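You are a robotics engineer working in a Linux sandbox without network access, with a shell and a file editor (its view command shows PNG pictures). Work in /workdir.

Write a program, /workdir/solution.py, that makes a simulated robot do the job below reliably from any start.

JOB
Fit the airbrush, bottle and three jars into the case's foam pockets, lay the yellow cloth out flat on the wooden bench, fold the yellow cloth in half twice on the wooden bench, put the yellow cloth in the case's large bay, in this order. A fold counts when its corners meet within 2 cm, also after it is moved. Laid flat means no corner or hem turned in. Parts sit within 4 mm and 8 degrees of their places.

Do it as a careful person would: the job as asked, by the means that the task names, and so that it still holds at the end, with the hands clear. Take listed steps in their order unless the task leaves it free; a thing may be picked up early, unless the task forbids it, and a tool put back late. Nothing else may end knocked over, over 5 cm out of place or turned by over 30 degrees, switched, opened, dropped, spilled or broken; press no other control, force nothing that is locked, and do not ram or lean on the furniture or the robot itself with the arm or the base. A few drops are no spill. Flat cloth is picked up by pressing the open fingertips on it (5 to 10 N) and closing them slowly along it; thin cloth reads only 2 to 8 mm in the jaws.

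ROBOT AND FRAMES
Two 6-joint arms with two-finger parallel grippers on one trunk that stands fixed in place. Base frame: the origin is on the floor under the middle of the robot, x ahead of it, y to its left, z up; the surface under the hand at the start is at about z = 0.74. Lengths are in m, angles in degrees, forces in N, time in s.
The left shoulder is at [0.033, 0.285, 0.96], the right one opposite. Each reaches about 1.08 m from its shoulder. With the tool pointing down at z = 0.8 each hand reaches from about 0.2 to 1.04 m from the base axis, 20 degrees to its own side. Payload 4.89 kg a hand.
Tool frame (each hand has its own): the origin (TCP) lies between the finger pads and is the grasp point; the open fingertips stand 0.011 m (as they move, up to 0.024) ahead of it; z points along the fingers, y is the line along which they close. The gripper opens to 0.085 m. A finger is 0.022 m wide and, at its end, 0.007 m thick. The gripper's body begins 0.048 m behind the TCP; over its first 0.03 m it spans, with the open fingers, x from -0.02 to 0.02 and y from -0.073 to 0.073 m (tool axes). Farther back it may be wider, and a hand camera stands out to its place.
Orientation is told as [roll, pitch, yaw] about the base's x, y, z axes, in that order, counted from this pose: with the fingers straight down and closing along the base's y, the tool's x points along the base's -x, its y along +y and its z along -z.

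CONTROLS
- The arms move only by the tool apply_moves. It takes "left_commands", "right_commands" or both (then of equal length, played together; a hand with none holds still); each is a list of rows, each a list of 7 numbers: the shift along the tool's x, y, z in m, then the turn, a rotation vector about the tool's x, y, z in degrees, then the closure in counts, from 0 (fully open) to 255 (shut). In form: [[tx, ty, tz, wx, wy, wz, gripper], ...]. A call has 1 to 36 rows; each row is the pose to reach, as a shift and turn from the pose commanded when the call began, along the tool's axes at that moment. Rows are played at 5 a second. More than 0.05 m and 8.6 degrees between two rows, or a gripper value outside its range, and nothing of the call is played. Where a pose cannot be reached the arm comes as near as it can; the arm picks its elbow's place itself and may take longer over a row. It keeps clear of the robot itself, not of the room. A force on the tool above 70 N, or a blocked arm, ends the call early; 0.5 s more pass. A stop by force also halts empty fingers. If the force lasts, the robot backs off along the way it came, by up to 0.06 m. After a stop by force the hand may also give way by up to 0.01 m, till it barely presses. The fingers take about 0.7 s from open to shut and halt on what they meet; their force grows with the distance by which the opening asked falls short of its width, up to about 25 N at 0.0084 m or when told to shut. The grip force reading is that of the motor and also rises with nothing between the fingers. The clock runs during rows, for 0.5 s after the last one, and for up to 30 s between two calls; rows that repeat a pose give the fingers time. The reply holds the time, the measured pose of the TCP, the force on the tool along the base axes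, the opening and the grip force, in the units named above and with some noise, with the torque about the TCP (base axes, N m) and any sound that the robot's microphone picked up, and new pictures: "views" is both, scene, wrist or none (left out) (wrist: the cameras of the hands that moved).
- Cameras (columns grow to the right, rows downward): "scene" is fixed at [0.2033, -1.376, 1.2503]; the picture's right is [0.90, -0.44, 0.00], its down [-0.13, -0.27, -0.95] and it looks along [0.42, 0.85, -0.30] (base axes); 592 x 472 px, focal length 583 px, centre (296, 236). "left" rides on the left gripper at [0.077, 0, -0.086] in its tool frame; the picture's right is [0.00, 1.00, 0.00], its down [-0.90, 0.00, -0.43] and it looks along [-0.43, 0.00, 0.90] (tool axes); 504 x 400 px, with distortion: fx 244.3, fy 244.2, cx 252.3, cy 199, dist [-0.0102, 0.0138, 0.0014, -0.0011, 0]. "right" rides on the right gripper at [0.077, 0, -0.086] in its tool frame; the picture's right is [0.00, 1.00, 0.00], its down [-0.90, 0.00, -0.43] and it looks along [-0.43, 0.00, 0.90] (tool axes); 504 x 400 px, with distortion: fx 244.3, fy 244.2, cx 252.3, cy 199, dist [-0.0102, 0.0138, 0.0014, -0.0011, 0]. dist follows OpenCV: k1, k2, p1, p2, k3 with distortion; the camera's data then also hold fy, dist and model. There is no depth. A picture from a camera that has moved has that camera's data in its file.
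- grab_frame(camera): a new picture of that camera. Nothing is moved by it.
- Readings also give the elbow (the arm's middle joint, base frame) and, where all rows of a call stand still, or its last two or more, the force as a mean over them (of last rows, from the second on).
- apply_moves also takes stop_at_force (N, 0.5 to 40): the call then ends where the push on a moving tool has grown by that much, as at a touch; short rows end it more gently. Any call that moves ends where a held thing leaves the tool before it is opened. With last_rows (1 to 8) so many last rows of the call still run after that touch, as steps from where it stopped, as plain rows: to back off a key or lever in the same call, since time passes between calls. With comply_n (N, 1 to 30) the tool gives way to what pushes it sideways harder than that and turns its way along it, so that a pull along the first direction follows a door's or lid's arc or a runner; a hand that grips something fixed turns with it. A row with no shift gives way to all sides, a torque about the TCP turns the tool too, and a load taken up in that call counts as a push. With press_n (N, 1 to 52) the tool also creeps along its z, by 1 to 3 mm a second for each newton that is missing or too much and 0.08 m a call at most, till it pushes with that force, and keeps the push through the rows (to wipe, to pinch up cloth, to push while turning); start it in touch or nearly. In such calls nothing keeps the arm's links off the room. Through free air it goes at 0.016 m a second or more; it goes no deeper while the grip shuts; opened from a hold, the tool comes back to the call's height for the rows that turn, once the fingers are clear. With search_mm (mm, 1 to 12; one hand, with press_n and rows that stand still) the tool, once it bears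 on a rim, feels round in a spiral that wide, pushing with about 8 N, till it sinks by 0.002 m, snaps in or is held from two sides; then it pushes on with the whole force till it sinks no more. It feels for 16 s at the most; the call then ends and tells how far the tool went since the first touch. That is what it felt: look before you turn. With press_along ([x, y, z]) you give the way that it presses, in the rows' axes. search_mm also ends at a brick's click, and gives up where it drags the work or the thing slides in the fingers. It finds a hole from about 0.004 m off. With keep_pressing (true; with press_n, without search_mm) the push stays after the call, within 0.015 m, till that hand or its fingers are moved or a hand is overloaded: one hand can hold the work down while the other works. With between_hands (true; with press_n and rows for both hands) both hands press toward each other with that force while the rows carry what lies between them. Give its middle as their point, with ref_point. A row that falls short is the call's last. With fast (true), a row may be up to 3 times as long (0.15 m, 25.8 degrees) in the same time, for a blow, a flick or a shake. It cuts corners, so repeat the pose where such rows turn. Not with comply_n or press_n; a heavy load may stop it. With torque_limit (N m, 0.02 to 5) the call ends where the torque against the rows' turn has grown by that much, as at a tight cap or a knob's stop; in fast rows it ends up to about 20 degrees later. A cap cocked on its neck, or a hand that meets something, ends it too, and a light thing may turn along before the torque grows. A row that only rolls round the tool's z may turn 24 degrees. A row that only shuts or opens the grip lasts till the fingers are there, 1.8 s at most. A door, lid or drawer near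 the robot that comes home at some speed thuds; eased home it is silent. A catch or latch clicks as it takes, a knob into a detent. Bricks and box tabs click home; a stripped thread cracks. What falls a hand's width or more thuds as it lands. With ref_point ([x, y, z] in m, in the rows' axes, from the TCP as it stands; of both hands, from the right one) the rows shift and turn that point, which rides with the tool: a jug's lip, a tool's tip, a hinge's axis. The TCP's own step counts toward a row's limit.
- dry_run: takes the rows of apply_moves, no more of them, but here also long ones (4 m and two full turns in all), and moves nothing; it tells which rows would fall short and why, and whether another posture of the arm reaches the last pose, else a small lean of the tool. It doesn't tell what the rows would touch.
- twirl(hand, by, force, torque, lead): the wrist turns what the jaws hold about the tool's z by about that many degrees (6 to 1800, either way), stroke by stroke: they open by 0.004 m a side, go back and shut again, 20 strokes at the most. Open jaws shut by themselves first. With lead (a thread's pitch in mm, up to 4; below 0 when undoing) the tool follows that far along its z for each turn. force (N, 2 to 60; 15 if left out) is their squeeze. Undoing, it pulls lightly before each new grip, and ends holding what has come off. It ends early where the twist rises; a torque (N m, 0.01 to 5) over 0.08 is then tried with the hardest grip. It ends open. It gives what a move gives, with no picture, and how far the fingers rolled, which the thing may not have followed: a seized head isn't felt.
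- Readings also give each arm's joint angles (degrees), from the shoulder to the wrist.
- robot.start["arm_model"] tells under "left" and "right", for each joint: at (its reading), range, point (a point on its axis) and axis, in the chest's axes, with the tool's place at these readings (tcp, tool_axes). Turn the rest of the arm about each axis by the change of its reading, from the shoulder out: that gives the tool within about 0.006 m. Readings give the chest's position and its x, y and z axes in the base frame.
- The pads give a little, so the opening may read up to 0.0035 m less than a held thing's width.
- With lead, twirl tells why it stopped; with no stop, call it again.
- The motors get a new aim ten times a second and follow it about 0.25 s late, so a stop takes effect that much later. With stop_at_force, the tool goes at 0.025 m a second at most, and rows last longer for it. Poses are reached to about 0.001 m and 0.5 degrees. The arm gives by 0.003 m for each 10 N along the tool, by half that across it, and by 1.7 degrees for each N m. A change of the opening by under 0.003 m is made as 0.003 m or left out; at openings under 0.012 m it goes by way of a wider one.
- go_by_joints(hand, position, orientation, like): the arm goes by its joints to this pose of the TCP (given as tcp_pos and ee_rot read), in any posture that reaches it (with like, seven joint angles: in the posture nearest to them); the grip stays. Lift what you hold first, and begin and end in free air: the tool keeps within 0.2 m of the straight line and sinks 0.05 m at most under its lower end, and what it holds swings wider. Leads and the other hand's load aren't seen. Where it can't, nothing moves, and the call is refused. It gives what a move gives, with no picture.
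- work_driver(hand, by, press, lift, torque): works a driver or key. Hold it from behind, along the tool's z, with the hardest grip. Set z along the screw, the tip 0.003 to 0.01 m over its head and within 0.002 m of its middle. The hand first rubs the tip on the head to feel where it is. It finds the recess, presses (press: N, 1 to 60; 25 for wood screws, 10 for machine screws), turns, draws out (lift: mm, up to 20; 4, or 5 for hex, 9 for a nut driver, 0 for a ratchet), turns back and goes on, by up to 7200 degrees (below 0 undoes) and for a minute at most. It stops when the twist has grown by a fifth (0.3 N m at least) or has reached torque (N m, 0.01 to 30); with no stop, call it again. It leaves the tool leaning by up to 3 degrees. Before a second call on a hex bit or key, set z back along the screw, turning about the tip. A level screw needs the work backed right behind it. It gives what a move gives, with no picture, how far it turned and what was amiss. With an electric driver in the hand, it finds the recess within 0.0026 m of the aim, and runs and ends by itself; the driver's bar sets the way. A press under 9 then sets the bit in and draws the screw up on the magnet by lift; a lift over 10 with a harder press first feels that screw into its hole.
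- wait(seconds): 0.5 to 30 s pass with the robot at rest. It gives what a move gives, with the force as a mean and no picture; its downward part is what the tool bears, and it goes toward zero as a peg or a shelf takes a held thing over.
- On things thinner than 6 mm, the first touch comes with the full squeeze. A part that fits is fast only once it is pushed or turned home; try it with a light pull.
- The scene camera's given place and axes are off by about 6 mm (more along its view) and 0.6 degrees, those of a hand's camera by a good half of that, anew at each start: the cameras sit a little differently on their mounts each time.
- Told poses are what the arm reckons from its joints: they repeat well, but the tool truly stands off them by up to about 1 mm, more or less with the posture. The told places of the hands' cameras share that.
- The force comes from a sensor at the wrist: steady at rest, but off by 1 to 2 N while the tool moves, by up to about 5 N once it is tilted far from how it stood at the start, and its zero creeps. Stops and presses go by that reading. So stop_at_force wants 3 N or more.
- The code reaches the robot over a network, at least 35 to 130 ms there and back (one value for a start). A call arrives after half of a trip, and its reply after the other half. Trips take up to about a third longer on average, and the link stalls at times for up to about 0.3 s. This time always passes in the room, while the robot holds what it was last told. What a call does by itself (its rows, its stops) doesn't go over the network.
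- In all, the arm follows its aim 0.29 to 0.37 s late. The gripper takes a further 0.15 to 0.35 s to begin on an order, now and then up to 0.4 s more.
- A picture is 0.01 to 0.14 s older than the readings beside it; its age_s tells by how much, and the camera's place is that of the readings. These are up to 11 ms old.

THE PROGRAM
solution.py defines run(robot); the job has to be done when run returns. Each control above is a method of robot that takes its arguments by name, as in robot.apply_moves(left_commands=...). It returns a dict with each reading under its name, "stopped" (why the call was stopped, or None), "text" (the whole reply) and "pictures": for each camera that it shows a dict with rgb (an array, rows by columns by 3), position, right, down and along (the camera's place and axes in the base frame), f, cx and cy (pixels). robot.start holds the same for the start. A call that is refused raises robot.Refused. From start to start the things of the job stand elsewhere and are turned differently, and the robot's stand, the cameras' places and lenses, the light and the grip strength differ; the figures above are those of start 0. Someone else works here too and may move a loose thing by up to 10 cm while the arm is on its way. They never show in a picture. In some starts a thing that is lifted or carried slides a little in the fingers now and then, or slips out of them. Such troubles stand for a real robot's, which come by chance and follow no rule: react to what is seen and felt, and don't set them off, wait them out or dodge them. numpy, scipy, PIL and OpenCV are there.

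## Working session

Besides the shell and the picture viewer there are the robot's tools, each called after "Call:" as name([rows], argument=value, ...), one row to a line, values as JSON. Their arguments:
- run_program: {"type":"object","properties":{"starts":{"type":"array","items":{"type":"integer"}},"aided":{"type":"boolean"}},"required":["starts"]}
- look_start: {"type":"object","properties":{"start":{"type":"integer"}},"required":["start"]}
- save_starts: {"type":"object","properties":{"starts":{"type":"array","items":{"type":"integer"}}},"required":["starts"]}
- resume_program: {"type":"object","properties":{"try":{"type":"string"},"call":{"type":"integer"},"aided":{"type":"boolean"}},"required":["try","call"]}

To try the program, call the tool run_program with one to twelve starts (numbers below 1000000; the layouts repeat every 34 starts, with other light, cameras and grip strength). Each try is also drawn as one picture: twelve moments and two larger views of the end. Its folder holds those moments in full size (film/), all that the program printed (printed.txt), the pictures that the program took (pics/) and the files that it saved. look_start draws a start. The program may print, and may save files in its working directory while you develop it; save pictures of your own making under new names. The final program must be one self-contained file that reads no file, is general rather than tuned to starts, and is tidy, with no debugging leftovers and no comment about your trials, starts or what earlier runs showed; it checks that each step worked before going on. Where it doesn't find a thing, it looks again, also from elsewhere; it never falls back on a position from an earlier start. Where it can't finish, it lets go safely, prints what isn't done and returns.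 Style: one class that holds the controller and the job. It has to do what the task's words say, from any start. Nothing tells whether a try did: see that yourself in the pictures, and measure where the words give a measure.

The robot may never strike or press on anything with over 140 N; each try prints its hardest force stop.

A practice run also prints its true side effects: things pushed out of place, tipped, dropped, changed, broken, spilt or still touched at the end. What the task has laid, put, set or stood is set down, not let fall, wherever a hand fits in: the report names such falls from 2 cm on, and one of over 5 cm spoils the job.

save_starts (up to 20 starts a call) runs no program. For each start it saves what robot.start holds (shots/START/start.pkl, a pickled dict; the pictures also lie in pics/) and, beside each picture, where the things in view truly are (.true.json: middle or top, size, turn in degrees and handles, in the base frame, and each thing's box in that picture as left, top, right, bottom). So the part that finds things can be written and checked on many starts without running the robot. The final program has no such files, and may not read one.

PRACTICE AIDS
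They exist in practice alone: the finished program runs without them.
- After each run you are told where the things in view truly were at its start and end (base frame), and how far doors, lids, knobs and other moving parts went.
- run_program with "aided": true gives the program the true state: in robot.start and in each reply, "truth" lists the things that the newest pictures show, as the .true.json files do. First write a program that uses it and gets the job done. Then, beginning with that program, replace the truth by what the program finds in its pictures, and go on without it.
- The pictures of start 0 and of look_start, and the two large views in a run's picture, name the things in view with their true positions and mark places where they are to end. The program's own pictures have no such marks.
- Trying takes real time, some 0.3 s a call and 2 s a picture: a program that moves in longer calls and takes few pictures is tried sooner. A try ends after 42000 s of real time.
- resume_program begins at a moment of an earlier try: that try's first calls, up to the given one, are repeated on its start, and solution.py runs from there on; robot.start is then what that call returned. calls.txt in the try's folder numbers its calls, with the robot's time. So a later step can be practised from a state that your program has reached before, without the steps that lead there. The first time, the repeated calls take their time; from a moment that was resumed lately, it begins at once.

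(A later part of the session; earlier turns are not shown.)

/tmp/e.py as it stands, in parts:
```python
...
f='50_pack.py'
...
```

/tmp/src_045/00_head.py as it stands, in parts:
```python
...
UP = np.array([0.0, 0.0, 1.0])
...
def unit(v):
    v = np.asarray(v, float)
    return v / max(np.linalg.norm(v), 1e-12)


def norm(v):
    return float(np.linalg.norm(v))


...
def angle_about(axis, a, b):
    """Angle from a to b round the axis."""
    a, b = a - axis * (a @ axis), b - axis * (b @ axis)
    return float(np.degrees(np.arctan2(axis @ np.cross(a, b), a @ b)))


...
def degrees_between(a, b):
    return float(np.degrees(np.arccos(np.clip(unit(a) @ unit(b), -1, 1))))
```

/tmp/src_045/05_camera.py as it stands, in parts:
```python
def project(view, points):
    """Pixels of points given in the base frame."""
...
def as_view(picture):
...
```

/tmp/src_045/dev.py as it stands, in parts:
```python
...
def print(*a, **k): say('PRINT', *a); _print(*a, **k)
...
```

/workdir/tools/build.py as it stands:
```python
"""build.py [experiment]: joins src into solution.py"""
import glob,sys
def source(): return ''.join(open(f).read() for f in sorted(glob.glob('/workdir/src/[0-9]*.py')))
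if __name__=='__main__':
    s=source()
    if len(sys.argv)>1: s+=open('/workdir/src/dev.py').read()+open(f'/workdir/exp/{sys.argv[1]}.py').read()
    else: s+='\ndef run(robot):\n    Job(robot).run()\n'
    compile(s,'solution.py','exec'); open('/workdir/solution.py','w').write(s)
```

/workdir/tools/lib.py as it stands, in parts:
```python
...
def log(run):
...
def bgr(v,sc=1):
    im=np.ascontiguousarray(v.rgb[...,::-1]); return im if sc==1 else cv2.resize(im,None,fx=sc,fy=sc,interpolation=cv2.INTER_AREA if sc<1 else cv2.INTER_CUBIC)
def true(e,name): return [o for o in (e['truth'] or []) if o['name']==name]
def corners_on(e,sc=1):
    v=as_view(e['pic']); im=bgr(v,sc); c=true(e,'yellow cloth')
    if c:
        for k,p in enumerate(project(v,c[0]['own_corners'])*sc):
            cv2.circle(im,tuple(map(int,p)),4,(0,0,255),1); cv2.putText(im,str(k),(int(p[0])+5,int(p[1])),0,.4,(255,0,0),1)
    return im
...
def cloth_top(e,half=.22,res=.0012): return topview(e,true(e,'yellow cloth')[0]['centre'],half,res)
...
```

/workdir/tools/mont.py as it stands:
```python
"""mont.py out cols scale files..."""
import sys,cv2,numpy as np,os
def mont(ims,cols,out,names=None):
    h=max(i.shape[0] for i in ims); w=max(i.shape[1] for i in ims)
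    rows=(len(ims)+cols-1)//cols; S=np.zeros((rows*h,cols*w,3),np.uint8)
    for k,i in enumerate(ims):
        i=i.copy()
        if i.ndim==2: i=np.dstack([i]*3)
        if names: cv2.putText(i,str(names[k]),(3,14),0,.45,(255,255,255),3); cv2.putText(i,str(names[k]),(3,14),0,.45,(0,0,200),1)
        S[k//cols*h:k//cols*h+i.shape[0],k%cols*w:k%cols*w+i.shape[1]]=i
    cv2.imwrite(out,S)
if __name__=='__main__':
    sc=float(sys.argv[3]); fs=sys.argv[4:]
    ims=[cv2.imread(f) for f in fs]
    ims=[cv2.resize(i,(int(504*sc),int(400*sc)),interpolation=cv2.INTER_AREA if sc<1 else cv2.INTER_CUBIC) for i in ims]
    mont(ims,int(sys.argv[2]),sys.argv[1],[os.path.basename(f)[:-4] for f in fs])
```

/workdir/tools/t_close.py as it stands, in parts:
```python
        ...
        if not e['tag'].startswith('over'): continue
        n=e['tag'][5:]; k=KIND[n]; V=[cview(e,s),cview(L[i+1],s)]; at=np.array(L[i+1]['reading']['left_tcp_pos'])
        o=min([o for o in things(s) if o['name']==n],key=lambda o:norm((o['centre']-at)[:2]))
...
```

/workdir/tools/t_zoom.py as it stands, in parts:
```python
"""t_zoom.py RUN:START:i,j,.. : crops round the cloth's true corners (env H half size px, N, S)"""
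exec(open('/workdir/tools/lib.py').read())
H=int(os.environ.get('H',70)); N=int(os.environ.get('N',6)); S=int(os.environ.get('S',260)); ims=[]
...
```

```bash
cd /workdir; rm -f v/a.png; H=130 S=390 N=4 timeout 200 python3 tools/t_zoom.py 045:69:112 045:71:116 045:74:113 045:76:170 045:77:111 045:82:107 045:86:94 045:78:96; grep -h "REL scooped" runs/045_start{69,71,74,76,77,82,86,78}/dev.txt | cut -c1-200
```

```text
REL scooped left w 6.5 [[59.0, -32.0, 28.0], [63.0, -36.0, 29.0], [79.0, 292.0, 69.0], [75.0, 290.0, 80.0]] spread 330
REL scooped left w 8.9 [[-28.0, 13.0, 10.0], [-36.0, 17.0, 15.0], [-38.0, 12.0, 22.0], [-37.0, 13.0, 31.0]] spread 23
REL scooped left w 6.2 [[62.0, -31.0, 32.0], [69.0, 293.0, 77.0], [87.0, 288.0, 80.0], [64.0, -32.0, 34.0]] spread 327
REL scooped right w 8.6 [[-28.0, 12.0, -10.0], [-46.0, 2.0, 26.0], [-35.0, 4.0, 26.0], [-30.0, 17.0, 12.0]] spread 41
REL scooped left w 6.7 [[57.0, 36.0, 22.0], [80.0, -290.0, 80.0], [84.0, -289.0, 79.0], [71.0, 33.0, 20.0]] spread 332
REL scooped right w 7.9 [[35.0, 14.0, 2.0], [39.0, 10.0, 24.0], [41.0, 10.0, 18.0], [39.0, 13.0, 12.0]] spread 23
REL scooped left w 3.6 [[59.0, -25.0, 9.0], [84.0, 288.0, 83.0], [87.0, 269.0, 80.0], [27.0, -25.0, 18.0]] spread 325
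REL scooped left w 7.2 [[81.0, 286.0, 79.0], [77.0, 289.0, 81.0], [56.0, -37.0, 36.0], [60.0, -36.0, 36.0]] spread 330
REL scooped left w 7.2 [[-36.0, 3.0, 16.0], [-36.0, 2.0, 26.0], [-32.0, 12.0, 6.0], [-37.0, 13.0, 8.0]] spread 23
REL scooped left w 6.2 [[60.0, -37.0, 34.0], [82.0, 288.0, 80.0], [84.0, 288.0, 79.0], [70.0, -30.0, 9.0]] spread 330
REL scooped left w 8.2 [[-34.0, 8.0, 10.0], [-26.0, 3.0, 27.0], [-30.0, 3.0, 19.0], [-35.0, 6.0, 13.0]] spread 19
REL scooped right w 7.2 [[-80.0, 292.0, 80.0], [-76.0, 289.0, 81.0], [-62.0, -32.0, 30.0], [-68.0, -33.0, 21.0]] spread 330
REL scooped right w 7.2 [[40.0, 11.0, 19.0], [39.0, 11.0, 25.0], [25.0, -4.0, -24.0], [35.0, 10.0, 14.0]] spread 53
REL scooped left w 6.0 [[75.0, 285.0, 81.0], [66.0, -31.0, 14.0], [70.0, -28.0, 12.0], [82.0, 290.0, 79.0]] spread 328
REL scooped right w 7.5 [[-31.0, 4.0, 23.0], [-32.0, 11.0, 6.0], [-33.0, 5.0, 9.0], [-34.0, 4.0, 13.0]] spread 18
REL scooped left w 4.0 [[63.0, 20.0, -14.0], [82.0, -281.0, 82.0], [78.0, -288.0, 83.0], [44.0, 20.0, -2.0]] spread 323
REL scooped right w 6.5 [[43.0, 17.0, 6.0], [34.0, 13.0, 21.0], [36.0, 16.0, 26.0], [38.0, -11.0, -13.0]] spread 47
```

View /workdir/v/a.png

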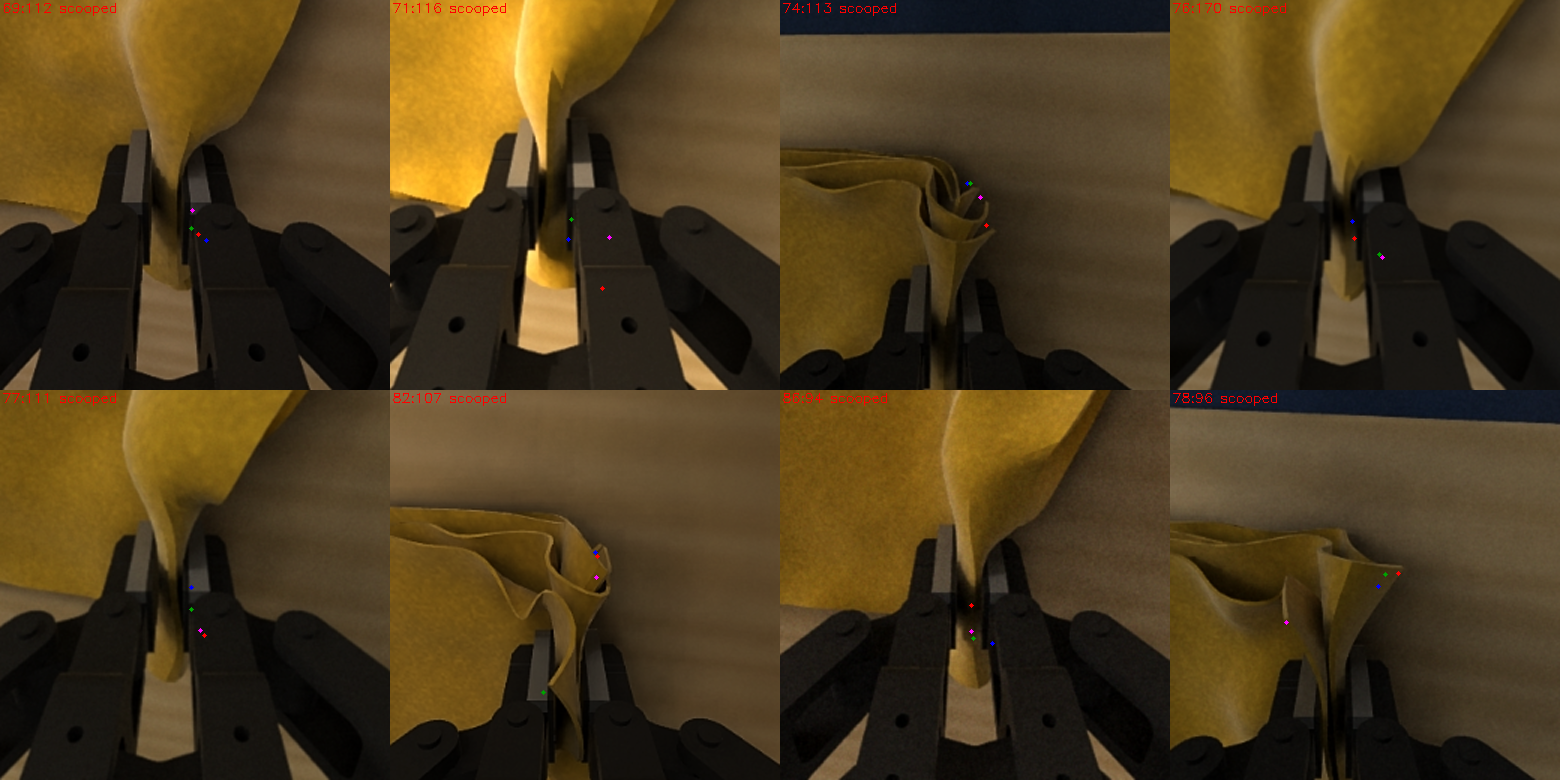

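```bash
cd /workdir; ls runs | head -80 | tr '\n' ' '; for d in runs/02[7-9]_start41* runs/03[0-6]_start41*; do echo "== $d"; grep -E "^PRINT" $d/dev.txt | grep -E "stow\(|stowed|let go|laid|patted|hanging|^PRINT w " | cut -c7-190 | tail -9; done 2>/dev/null | tail -120
```

```text
003_start0 004_start12 004_start16 005_start10 005_start12 005_start14 005_start16 005_start18 005_start20 005_start39 005_start5 006_start1 006_start12 006_start14 006_start16 006_start18 006_start20 006_start5 006_start8 007_start12 007_start16 007_start39 007_start46 007_start5 007_start50 008_start114 008_start12 008_start148 008_start38 008_start46 008_start6 008_start80 009_start0 009_start1 009_start10 009_start11 009_start2 009_start3 009_start4 009_start5 009_start6 009_start7 009_start8 009_start9 010_start0 010_start1 010_start2 010_start3 010_start5 010_start7 011_start0 011_start1 011_start13 011_start17 011_start2 011_start8 013_start1 013_start10 013_start11 013_start12 013_start14 013_start15 013_start3 013_start4 013_start5 013_start6 013_start7 013_start9 014_start15 014_start16 014_start18 014_start19 014_start20 014_start21 014_start22 014_start23 014_start40 014_start42 014_start46 014_start47 == runs/027_start41
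flip(j); pat(j); stow(j)
w 4.3
patted 13 [[-1, -4, 13], [0, 3, 7], [0, 4, 3], [0, -2, 1]] [0.478 0.185]
== runs/028_start41
flip(j, pics=False); stow(j)
w 4.3
w 12.7
hanging 41 [[-16, 7, 97], [-4, 10, 92], [6, -9, 68], [14, -8, 73]] [0.524 0.176]
laid 31 [[12, 6, 20], [6, 8, 10], [-14, -8, 7], [-4, -6, 5]] [ 0.596 -0.178]
stowed 31 [[11, 6, 20], [6, 9, 11], [-13, -9, 7], [-4, -7, 5]] [171. 178.] ex 6.4 lack 10.2 True [8.1 2.5]
== runs/029_start41
flip(j, pics=False); stow(j, grip='pinch', d=.009, op=.05, force=8, lean=0, low=.012, rel='unpinch')
w 4.3
w 2.0
hanging 139  [0.524 0.107]
laid 109  [ 0.576 -0.262]
stowed 109 [[61, 4, 25], [-41, -30, 45], [-36, 17, 5], [16, 9, 5]] [213. 115.] ex 19.5 lack 25.6 False [25.4  2.6]
== runs/030_start41
flip(j, pics=False); stow(j, side='side', d=.064, gap=.01, thick=.0033, force=11, across=.035, lean=25, low=.011, wide=.024, rel='withdraw', front=.02)
w 4.3
w 8.0
hanging 23 [[1, 1, 225], [-3, 1, 218], [-4, -4, 210], [5, 1, 202]] [0.496 0.075]
laid 20 [[-4, -2, 21], [-3, -4, 16], [3, -2, 10], [3, 7, 5]] [ 0.618 -0.326]
stowed 17 [[5, -3, 11], [5, -1, 5], [0, 3, 5], [-10, 1, 5]] [164. 169.] ex 10.8 lack 13.5 True [20.7  8.6]
== runs/031_start41
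flip(j, pics=False); stow(j, **SIDE, lean=0, low=.007, wide=.07, rel='rear', pats=[(.028,.012)])
w 4.3
w 6.9
let go 17 [[-14, -8, 13], [-12, -10, 3], [-13, -8, 1], [-26, -4, 1]]
patted 16 [[-11, -5, 7], [-9, -8, 2], [-10, -6, 1], [-24, -2, 1]]
stowed 16 [166. 173.] ex 6.1 lack 6.8 True [-10.5  10. ]
== runs/032_start41
flip(j, pics=False); stow(j, **{**SIDE, 'side':'hem'}, lean=0, low=.007, wide=.07, rel='rear', pats=[(.028,.012)])
w 4.3
w 6.9
let go 21 [[-10, -14, 13], [-14, -11, 10], [-24, -9, 1], [-30, -20, 8]]
patted 38 [[7, -11, 5], [6, -13, 1], [-24, -10, 1], [-29, -23, 1]]
stowed 38 [170. 168.] ex 4.9 lack 3.9 True [ 4.3 -8.6]
== runs/033_start41
flip(j, pics=False, skew=.005, across=.015); stow(j, **dict(REAR, across=.005))
w 5.6
w 8.0
let go 16 [[-18, -5, 10], [-13, -2, 4], [-13, -5, 1], [-29, -5, 1]]
patted 18 [[-17, -2, 9], [-12, 0, 4], [-12, -6, 1], [-29, -6, 1]]
stowed 18 [171. 170.] ex 4.0 lack 10.9 True [-4.8  0.6]
== runs/034_start41
flip(j, pics=False, skew=.005, across=-.015); stow(j, **dict(REAR, d=.05, wide=.056, low=.016))
w 6.0
w 7.1
let go 75 [[-4, -6, 24], [0, -3, 3], [0, -3, 1], [-71, -29, 1]]
patted 80 [[-1, -4, 11], [1, -1, 2], [1, -2, 1], [-74, -28, 1]]
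stowed 80 [159. 174.] ex 12.4 lack 18.0 True [-1.7 17.1]
== runs/035_start41
flip(j, pics=False); stow(j, **dict(REAR, side='fold', across=0, pats=[], low=.009, pics=True))
w 4.3
w 5.6
hanging 48 [[-4, 22, 116], [0, 7, 94], [-3, -12, 96], [8, -16, 89]] [0.484 0.17 ]
laid 26 [[10, -7, 17], [-5, 1, 12], [0, -4, 7], [-5, 10, 5]] [ 0.598 -0.344]
let go 26 [[-153, 11, 13], [-169, 6, 8], [-164, 10, 3], [-170, -3, 1]]
stowed 26 [156. 172.] ex 11.6 lack 15.1 True [3.7 2.8]
== runs/036_start41
w 4.3
```

```bash
cd /workdir; for s in 86:84 86:88 86:91 77:108 74:76 74:110 82:104 69:109; do a=${s%:*}; k=${s#*:}; echo "$s $(grep -B1 -m1 "look $k " runs/045_start$a/dev.txt | cut -c1-22 | tr '\n' ' ') $(grep -m1 "look $k " runs/045_start$a/dev.txt)"; done; grep -h "^STOW" runs/045_start*/dev.txt; grep -A45 "look 91 " runs/045_start86/dev.txt | cut -c1-190; head -5 runs/045_start86/calls.txt
```

```text
86:84    [380 678/1617] l [0   look 84 left see_clo    look 84 left see_cloth see_cloth call 382
86:88    [400 715/1728] l [0   look 88 left see_clo    look 88 left see_cloth see_cloth call 402
86:91    [421 756/1825] l [0   look 91 left see_clo    look 91 left see_cloth see_cloth call 423
77:108    [532 984/2796] l [0   look 108 left see_cl    look 108 left see_cloth see_cloth call 534
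74:76    [391 750/1915] l [0   look 76 left see_clo    look 76 left see_cloth see_cloth call 393
74:110    [604 1186/3262] l [   look 110 left see_cl    look 110 left see_cloth see_cloth call 606
82:104    [554 1042/2459] l [   look 104 right see_c    look 104 right see_cloth see_cloth call 556
69:109    [563 1020/2434] l [   look 109 left see_cl    look 109 left see_cloth see_cloth call 565
STOW (['left'], 'way 89 out 6')
STOW (['right'], 'way 90 out 166')
STOW (['right'], 'way 90 out 177')
STOW (['left'], 'way 88 out 11')
STOW (['left'], 'way 90 out 179')
STOW (['right'], 'way 92 out 168')
STOW (['right'], 'way -89 out -160')
STOW (['right'], 'way -91 out -160')
STOW (['right'], 'way 91 out 19')
STOW (['right'], 'way 91 out 177')
STOW (['right'], 'way 91 out 7')
STOW (['right'], 'way 91 out 179')
  look 91 left see_cloth see_cloth call 423
SHAPE 91 area 0.27 sure 1.00 size [171.7 169.9] ex 4.3 lack 5.8 blunt [8.1 2.2 0.9 6. ] tips [(80, 6), (94, 8), (96, 4), (87, 5)]
FREE 47
TRUE seen open 0.26 sides [10.  5.  4.  7.] diag [5. 6.] z [1. 8. 4. 2.] spread 10 [[-3, -4, 1], [2, 1, 8], [-1, 0, 4], [1, 2, 2]]
NEAT 2 1.0 seen True true True
   [424 760/1829] l [0.4198, 0.4199, 1.0195] [0.0, -0.1, -45.0] w=0.0852 F=[0.4, 0.1, -0.7] | r [0.679, -0.1812, 0.9394] [0.1, 0.1, 29.6] w=0.0852 F=[-0.6, 0.9, -0.9] move hurry lee 0.159 
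  look 92 right close_up stow call 426
   [427 764/1831] r [0.5911, -0.23, 0.9398] [0.1, 0.0, 30.1] w=0.0852 F=[-0.2, 0.3, -0.6] move close_up lee 0.138 
  look 93 right close_up stow call 429
CASE True [ 0.6258 -0.2097  0.74  ] -173.0134230189991 [ 0.8 -0.7] -0.0
STOW (['right'], 'way 91 out 7')
   [430 767/1835] l [0.4199, 0.4199, 1.0205] [0.0, -0.1, -45.0] w=0.0852 F=[0.4, 0.3, 0.1] | r [0.7226, 0.1641, 0.8892] [-2.4, -0.1, 1.0] w=0.0744 F=[-0.5, 0.2, -1.2] move hurry lee 0.133 
   [431 770/1836] r [0.7229, 0.1641, 0.7818] [-2.3, -0.1, 1.0] w=0.0744 F=[-0.3, -0.3, -1.4] move come lee 0.072 
   [432 772/1839] r [0.7232, 0.1644, 0.763] [-2.3, -0.1, 1.0] w=0.0744 F=[0.1, 0.2, -0.5] move touch_down lee 0.053 
   [433 774/1846] r [0.7232, 0.1643, 0.756] [-2.3, -0.3, 1.0] w=0.0753 F=[-1.6, 0.8, 10.7] T=[-0.19, -0.08, 0.01] press touch_down lee 0.053 
   [434 777/1869] r [0.7244, 0.1309, 0.7663] [-6.8, -0.1, 1.1] w=0.0081 F=[0.4, 2.9, 9.2] T=[0.01, 0.0, 0.02] scoop scoop lee 0.046 
   [435 779/1878] r [0.7239, 0.1289, 0.7808] [-6.9, 0.3, 1.0] w=0.0075 F=[-0.7, -0.4, -1.0] move shift lee 0.057 
  look 94 right scooped call 437
REL scooped right w 7.5 [[-31.0, 4.0, 23.0], [-32.0, 11.0, 6.0], [-33.0, 5.0, 9.0], [-34.0, 4.0, 13.0]] spread 18
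PINCH scoop True [('r', [724.0, 127.0])] out 91 w=7.5
   [438 784/1901] r [0.7254, 0.0543, 1.007] [-0.5, 0.0, 0.7] w=0.0075 F=[-0.7, -0.8, -1.6] move through lee 0.078 
   [439 789/1932] r [0.4773, -0.3285, 0.9078] [0.1, 0.4, -82.8] w=0.0072 F=[-0.6, 0.2, -1.1] move through lee 0.161 
   [440 793/1952] r [0.6719, -0.3056, 0.8016] [-0.2, 0.1, -83.1] w=0.0072 F=[-0.9, 0.2, -1.1] move through lee 0.062 
   [441 794/1962] r [0.6671, -0.3055, 0.7757] [0.1, -0.2, -82.9] w=0.0072 F=[0.4, 0.4, -0.8] move through lee 0.036 
   [442 796/1975] r [0.6675, -0.3054, 0.7718] [0.1, -0.3, -82.9] w=0.0072 F=[-0.4, 0.5, 4.3] T=[-0.1, 0.03, 0.09] press unscoop lee 0.036 
   [443 800/1995] r [0.702, -0.3009, 0.7636] [0.0, -0.3, -82.9] w=0.0705 F=[-1.1, 0.5, 2.4] T=[-0.12, 0.16, -0.02] rub unscoop lee 0.025 
   [444 802/2000] r [0.7019, -0.3014, 0.8897] [0.2, -0.3, -82.9] w=0.0699 F=[0.2, 0.0, -0.8] move rise lee 0.036 
  look 95 right released call 446
TRUE released open 0.25 sides [20.  6.  5. 12.] diag [15. 11.] z [ 5. 16. 11.  6.] spread 20 [[-11, 0, 5], [6, 1, 16], [3, -1, 11], [1, -1, 6]]
   [447 806/2003] l [0.42, 0.4199, 1.0194] [0.0, -0.1, -45.0] w=0.0852 F=[-0.2, 0.1, 0.3] | r [0.7005, -0.3016, 0.8895] [0.0, 0.1, 7.1] w=0.066 F=[-0.2, 0.6, -1.9] move hurry lee 0.150 
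   [448 808/2005] r [0.7003, -0.301, 0.7967] [0.0, 0.1, 7.0] w=0.066 F=[0.1, 0.0, -0.5] move come lee 0.057 
   [449 810/2011] r [0.7047, -0.3003, 0.7682] [0.0, 0.1, 7.0] w=0.066 F=[-0.9, 0.5, -0.5] move through lee 0.029 
   [450 812/2020] r [0.7045, -0.2995, 0.7645] [0.5, -0.2, 6.7] w=0.0669 F=[-1.9, 1.7, 6.2] T=[0.06, 0.05, 0.06] press pat lee 0.029 
   [451 814/2029] r [0.7045, -0.2991, 0.8873] [0.0, -0.3, 6.6] w=0.066 F=[-0.5, -0.2, -0.8] move rise lee 0.037 
   [452 816/2031] l [0.4201, 0.4197, 1.0204] [-0.1, 0.4, -45.0] w=0.0852 F=[-0.1, -0.1, -0.3] | r [0.6243, -0.2757, 1.0409] [-0.1, 0.4, 0.2] w=0.0849 F=[-0.5, 0.1, -1.9] move hurry lee 0.169
  look 96 right see_cloth see_cloth call 454
SHAPE 96 area 0.25 sure 1.00 size [166.1 167.1] ex 6.7 lack 5.8 blunt [5.2 0.7 2.2 5.7] tips [(84, 5), (84, 8), (89, 6), (86, 5)]
FREE -119
TRUE seen open 0.25 sides [25.  5.  3. 21.] diag [22.  8.] z [ 5. 19. 16. 13.] spread 25 [[-15, 1, 5], [6, 2, 19], [4, -2, 16], [4, -2, 13]]
NEAT 2 1.0 seen True true False
PRINT stowed 817 2032 25.3
   [455 819/2034] l [0.4197, 0.4201, 1.0203] [0.0, -0.1, -44.9] w=0.0852 F=[0.0, 0.4, 0.0] | r [0.6805, -0.1308, 0.8898] [0.0, -0.1, 0.2] w=0.0849 F=[-0.6, 0.4, -0.3] move hurry lee 0.151 
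  look 97 right close_up check_pockets call 457
   [458 822/2037] r [0.5792, -0.1298, 0.8902] [0.1, -0.2, -0.3] w=0.0849 F=[0.2, -0.6, -1.3] move close_up lee 0.150 
  look 98 right close_up check_pockets call 460
CASE True [ 0.6247 -0.2095  0.74  ] -172.99826772137135 [-0.3 -0.5] 0.0
1 1.8 s apply_moves
2 2.9 s wait
3 2.9 s grab_frame
4 4.0 s wait
5 4.1 s grab_frame
```

```bash
cd /workdir; cat > tools/fold1.py <<'EOF'
"""fold1.py RUN: corner offsets through fold 1, in the hands' axes (along spine, across, up)"""
exec(open('/workdir/tools/lib.py').read())
for d in sorted(glob.glob(f'runs/{sys.argv[1]}_start*')):
    L=log(d[5:]); 
    for k,e in enumerate(L):
        if e['tag']=='hanging':
            Cs=[]; 
            for q in L[k-2:k+3]:
                c=true(q,'yellow cloth'); Cs.append(np.array(c[0]['own_corners']) if c else None)
            if Cs[2] is None or Cs[4] is None: print(d[-2:],k,'none'); continue
            C=Cs[2]; pr=min([[(0,1),(3,2)],[(1,2),(0,3)]],key=lambda P:sum(norm(C[a]-C[b]) for a,b in P))
            out=[]
            r=L[k-1]['reading']; pl,prr=np.array(r['left_tcp_pos']),np.array(r['right_tcp_pos']); a=unit((pl-prr)*[1,1,0]); b=np.cross(a,UP)
            F=Cs[0]; mids=[(F[i]+F[j])/2 for i,j in pr]; line=unit(mids[0]-mids[1]); line*=np.sign(line@a)
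            txt=f"{d[-2:]}:{k} w {1000*r['left_gripper_width']:.1f} {1000*r['right_gripper_width']:.1f} ang {angle_about(UP,line,a):5.1f} sq {90-degrees_between(line,F[pr[0][0]]-F[pr[0][1]]):4.1f} {90-degrees_between(line,F[pr[1][0]]-F[pr[1][1]]):4.1f}"
            for q,C in list(zip(L[k-2:k+3],Cs))[2:]:
                if C is None: continue
                r=(q if q['tag'] in('hanging','dragged') else L[k+1])['reading']; a=unit((np.array(r['left_tcp_pos'])-r['right_tcp_pos'])*[1,1,0]); b=np.cross(a,UP)
                txt+=' | '+q['tag'][:4]+' '+' '.join(str(np.round(1000*(C[i]-C[j])@np.c_[a,b,UP]).astype(int).tolist()).replace(' ','') for i,j in pr)
            print(txt)
EOF
timeout 200 python3 tools/fold1.py 045; grep -h "DRAG fold_once" runs/045_start*/dev.txt | cut -c30-
```

```text
69:104 w 2.4 2.4 ang   0.3 sq  1.6  0.2 | hang [5,6,2] [-3,21,-2] | drag [4,7,-4] [1,5,-11] | see_ [5,8,-4] [1,4,-11]
71:108 w 2.3 2.3 ang   0.3 sq  0.7  0.1 | hang [-1,4,1] [4,11,-2] | drag [4,18,4] [2,6,0] | see_ [4,18,4] [2,6,0]
74:78 w 2.4 3.2 ang  -0.1 sq  0.4 -0.8 | hang [-30,21,-32] [-27,2,2] | drag [-22,-22,0] [-24,5,-2] | see_ [-22,-22,0] [-24,5,-2]
74:105 w 2.4 2.4 ang  -0.2 sq  0.2 -0.0 | hang [1,14,-1] [7,16,5] | drag [-1,4,-1] [4,10,-5] | see_ [-1,4,-1] [5,11,-4]
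76:116 w 2.3 2.3 ang  -0.5 sq  0.2 -0.7 | hang [13,6,-1] [8,28,-38] | drag [17,4,-1] [11,-34,-15] | see_ [17,5,-1] [11,-34,-15]
76:162 w 2.3 2.3 ang  -0.1 sq -0.0 -0.6 | hang [-1,-9,0] [6,-5,-1] | drag [-3,-3,2] [1,-5,0] | see_ [-3,-4,2] [1,-5,0]
77:103 w 2.7 2.7 ang  -0.3 sq -0.5 -0.5 | hang [-8,3,0] [-4,24,1] | drag [1,3,-1] [-4,2,-11] | see_ [0,3,-1] [-5,2,-11]
78:88 w 2.4 2.4 ang   0.5 sq  1.6  0.8 | hang [6,-1,2] [0,-31,3] | drag [7,-5,0] [1,-9,4] | see_ [7,-4,0] [2,-9,3]
80:96 w 2.3 3.1 ang  -0.0 sq -0.3  0.4 | hang [-23,-7,-30] [-22,0,6] | drag [-23,-27,2] [-23,17,0] | see_ [-23,-28,2] [-22,10,-1]
80:123 w 2.3 2.3 ang  -0.3 sq -0.6 -0.7 | hang [-11,2,-15] [-14,16,-8] | drag [-9,-12,-1] [-11,-4,-3] | see_ [-10,-13,0] [-11,-3,-3]
80:163 w 2.3 2.3 ang   0.2 sq  0.4 -1.0 | hang [-4,4,3] [-7,10,5] | drag [-3,6,0] [-6,5,-3] | see_ [-3,6,0] [-5,5,-3]
82:99 w 2.4 2.4 ang   0.3 sq  1.3 -0.0 | hang [0,21,2] [2,12,4] | drag [4,5,3] [1,3,7] | see_ [4,5,2] [1,3,6]
84:148 w 2.4 2.8 ang  -0.0 sq -0.9 -1.0 | hang [-3,13,5] [-4,11,1] | drag [-16,24,-1] [-2,2,-1] | see_ [-16,24,-2] [-3,2,-2]
86:86 w 2.4 2.4 ang  -0.1 sq -0.6 -1.3 | hang [0,2,-2] [-6,3,1] | drag [-5,4,-1] [-3,6,-3] | see_ [-4,4,-1] [-4,6,-3]
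91:96 w 3.0 2.7 ang  -0.4 sq -0.2 -0.1 | hang [-4,-2,-2] [-4,-1,1] | drag [-3,-1,-2] [-5,-5,-4] | see_ [-3,0,-2] [-5,-5,-5]
91:140 w 2.7 2.3 ang   0.2 sq -0.2 -1.2 | hang [-1,-13,0] [-7,-5,5] | drag [-1,-6,-2] [-5,-7,-3] | see_ [-1,-7,-3] [-5,-6,-3]
t'] end [0.574  0.0625] out -90 swing 5 lean 0 gap 0.014
t'] end [0.575  0.0125] out -90 swing 15 lean 0 gap 0.013
t'] end [ 0.645  -0.0125] out -90 swing -4 lean 0 gap 0.014
t'] end [ 0.645  -0.0125] out -90 swing -4 lean 0 gap 0.014
t'] end [0.5875 0.05  ] out -90 swing -0 lean 0 gap 0.007
t'] end [0.5875 0.05  ] out -90 swing -7 lean 0 gap 0.007
t'] end [0.575  0.0625] out -90 swing 0 lean 0 gap 0.012
t'] end [0.645 0.025] out -90 swing 9 lean 0 gap 0.008
t'] end [0.649 0.025] out 90 swing 1 lean 0 gap 0.016
t'] end [0.649 0.025] out 90 swing 2 lean 0 gap 0.016
t'] end [0.649  0.0375] out 90 swing 0 lean 0 gap 0.016
t'] end [ 0.595 -0.05 ] out -90 swing 7 lean 0 gap 0.016
t'] end [ 0.645  -0.0125] out -90 swing 2 lean 0 gap 0.014
t'] end [0.597  0.0375] out -90 swing 14 lean 0 gap 0.013
t'] end [ 0.601 -0.05 ] out -90 swing 14 lean 0 gap 0.026
t'] end [ 0.601 -0.05 ] out -90 swing 11 lean 0 gap 0.026
```

```bash
cd /workdir; rm -f v/a.png; cat > /tmp/m.py <<'EOF'
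exec(open('/workdir/tools/lib.py').read())
rows=[]
for st,k in ((74,78),(80,96),(76,116),(84,148)):
    L=log(f'045_start{st}')
    a=cloth_top(L[k-2],.2,.00125); b=cv2.resize(bgr(as_view(L[k-1]['pic']))[40:360,92:412],(320,320))
    e=L[k]; v=as_view(e['pic']); C=np.array(true(e,'yellow cloth')[0]['own_corners']); q=project(v,C.mean(0)+[0,0,.08]).astype(int); im=corners_on(e,3); 
    c=cv2.resize(im[max(3*q[1]-240,0):3*q[1]+240,3*q[0]-240:3*q[0]+240],(320,320)); d=cv2.resize(bgr(as_view(L[k+1]['pic'])),(403,320)); f=cloth_top(L[k+2],.2,.00125)
    rows.append(np.hstack([a[:320,:320],b,c,d,f[:320,:320]]))
cv2.imwrite('/workdir/v/a.png',np.vstack(rows))
EOF
timeout 200 python3 /tmp/m.py; grep -A14 "look 76 " runs/045_start74/dev.txt | cut -c1-330 | tail -10
```

```text
   [394 755/1920] l [0.7884, 0.1045, 0.8901] [0.0, 0.1, 4.1] w=0.0492 F=[0.0, -0.2, 0.1] | r [0.5065, 0.0817, 0.8905] [-0.2, 0.1, 3.9] w=0.0499 F=[-0.2, -0.2, -0.1] move hurry lee 0.085 
   [395 758/1922] l [0.7898, 0.1043, 0.7859] [0.0, 0.1, 4.0] w=0.0492 F=[0.4, -0.1, -0.2] | r [0.5039, 0.0829, 0.7858] [0.4, -0.1, 3.9] w=0.0499 F=[-0.3, -0.4, 0.4] move come lee 0.078 
   [396 759/1924] l [0.7892, 0.1055, 0.7676] [0.0, 0.1, 4.0] w=0.0492 F=[0.1, -0.1, 0.1] | r [0.503, 0.0832, 0.7673] [-0.1, -0.2, 3.9] w=0.0499 F=[-0.7, -0.4, -0.6] move touch_down lee 0.059 
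   [397 762/1932] l [0.7897, 0.1052, 0.7625] [0.0, -0.3, 4.1] w=0.0499 F=[-1.1, 1.2, 7.6] T=[-0.01, 0.16, 0.03] | r [0.5025, 0.0836, 0.7627] [-0.1, 0.0, 3.8] w=0.0504 F=[0.1, 0.5, 7.6] T=[-0.04, -0.08, -0.02] press touch_down lee 0.059 
   [398 772/1982] l [0.7898, 0.1048, 0.766] [-0.3, -0.7, 4.2] w=0.0065 F=[0.4, -0.1, 8.4] T=[0.05, 0.04, 0.01] | r [0.5037, 0.084, 0.7686] [0.1, 0.2, 3.9] w=0.0072 F=[-0.3, 1.5, 9.1] T=[0.05, 0.07, -0.03] rub pinch lee 0.054 
   [399 774/1994] l [0.7891, 0.1046, 0.7862] [-0.2, -0.4, 3.7] w=0.0024 F=[-0.1, -0.6, -0.2] | r [0.5029, 0.0832, 0.7888] [-0.1, 0.1, 3.9] w=0.0032 F=[-0.4, 0.0, -0.4] move shift lee 0.062 
  look 77 right pinched call 401
PINCH fold_once True [('l', [789.0, 105.0], 94), ('r', [503.0, 83.0], 94)] l c2 [-28. 133.  45.] w=2.4 | r c3 [ 18. 130.  48.] w=3.2
   [402 778/2017] l [0.7901, 0.1045, 0.9311] [0.0, 0.3, 4.2] w=0.0024 F=[0.4, -0.6, 0.0] | r [0.5027, 0.0829, 0.931] [-0.1, 0.1, 3.9] w=0.0029 F=[0.3, 0.1, -0.8] move through lee 0.083 
DRAG fold_once ['left', 'right'] end [ 0.645  -0.0125] out -90 swing -4 lean 0 gap 0.014
```

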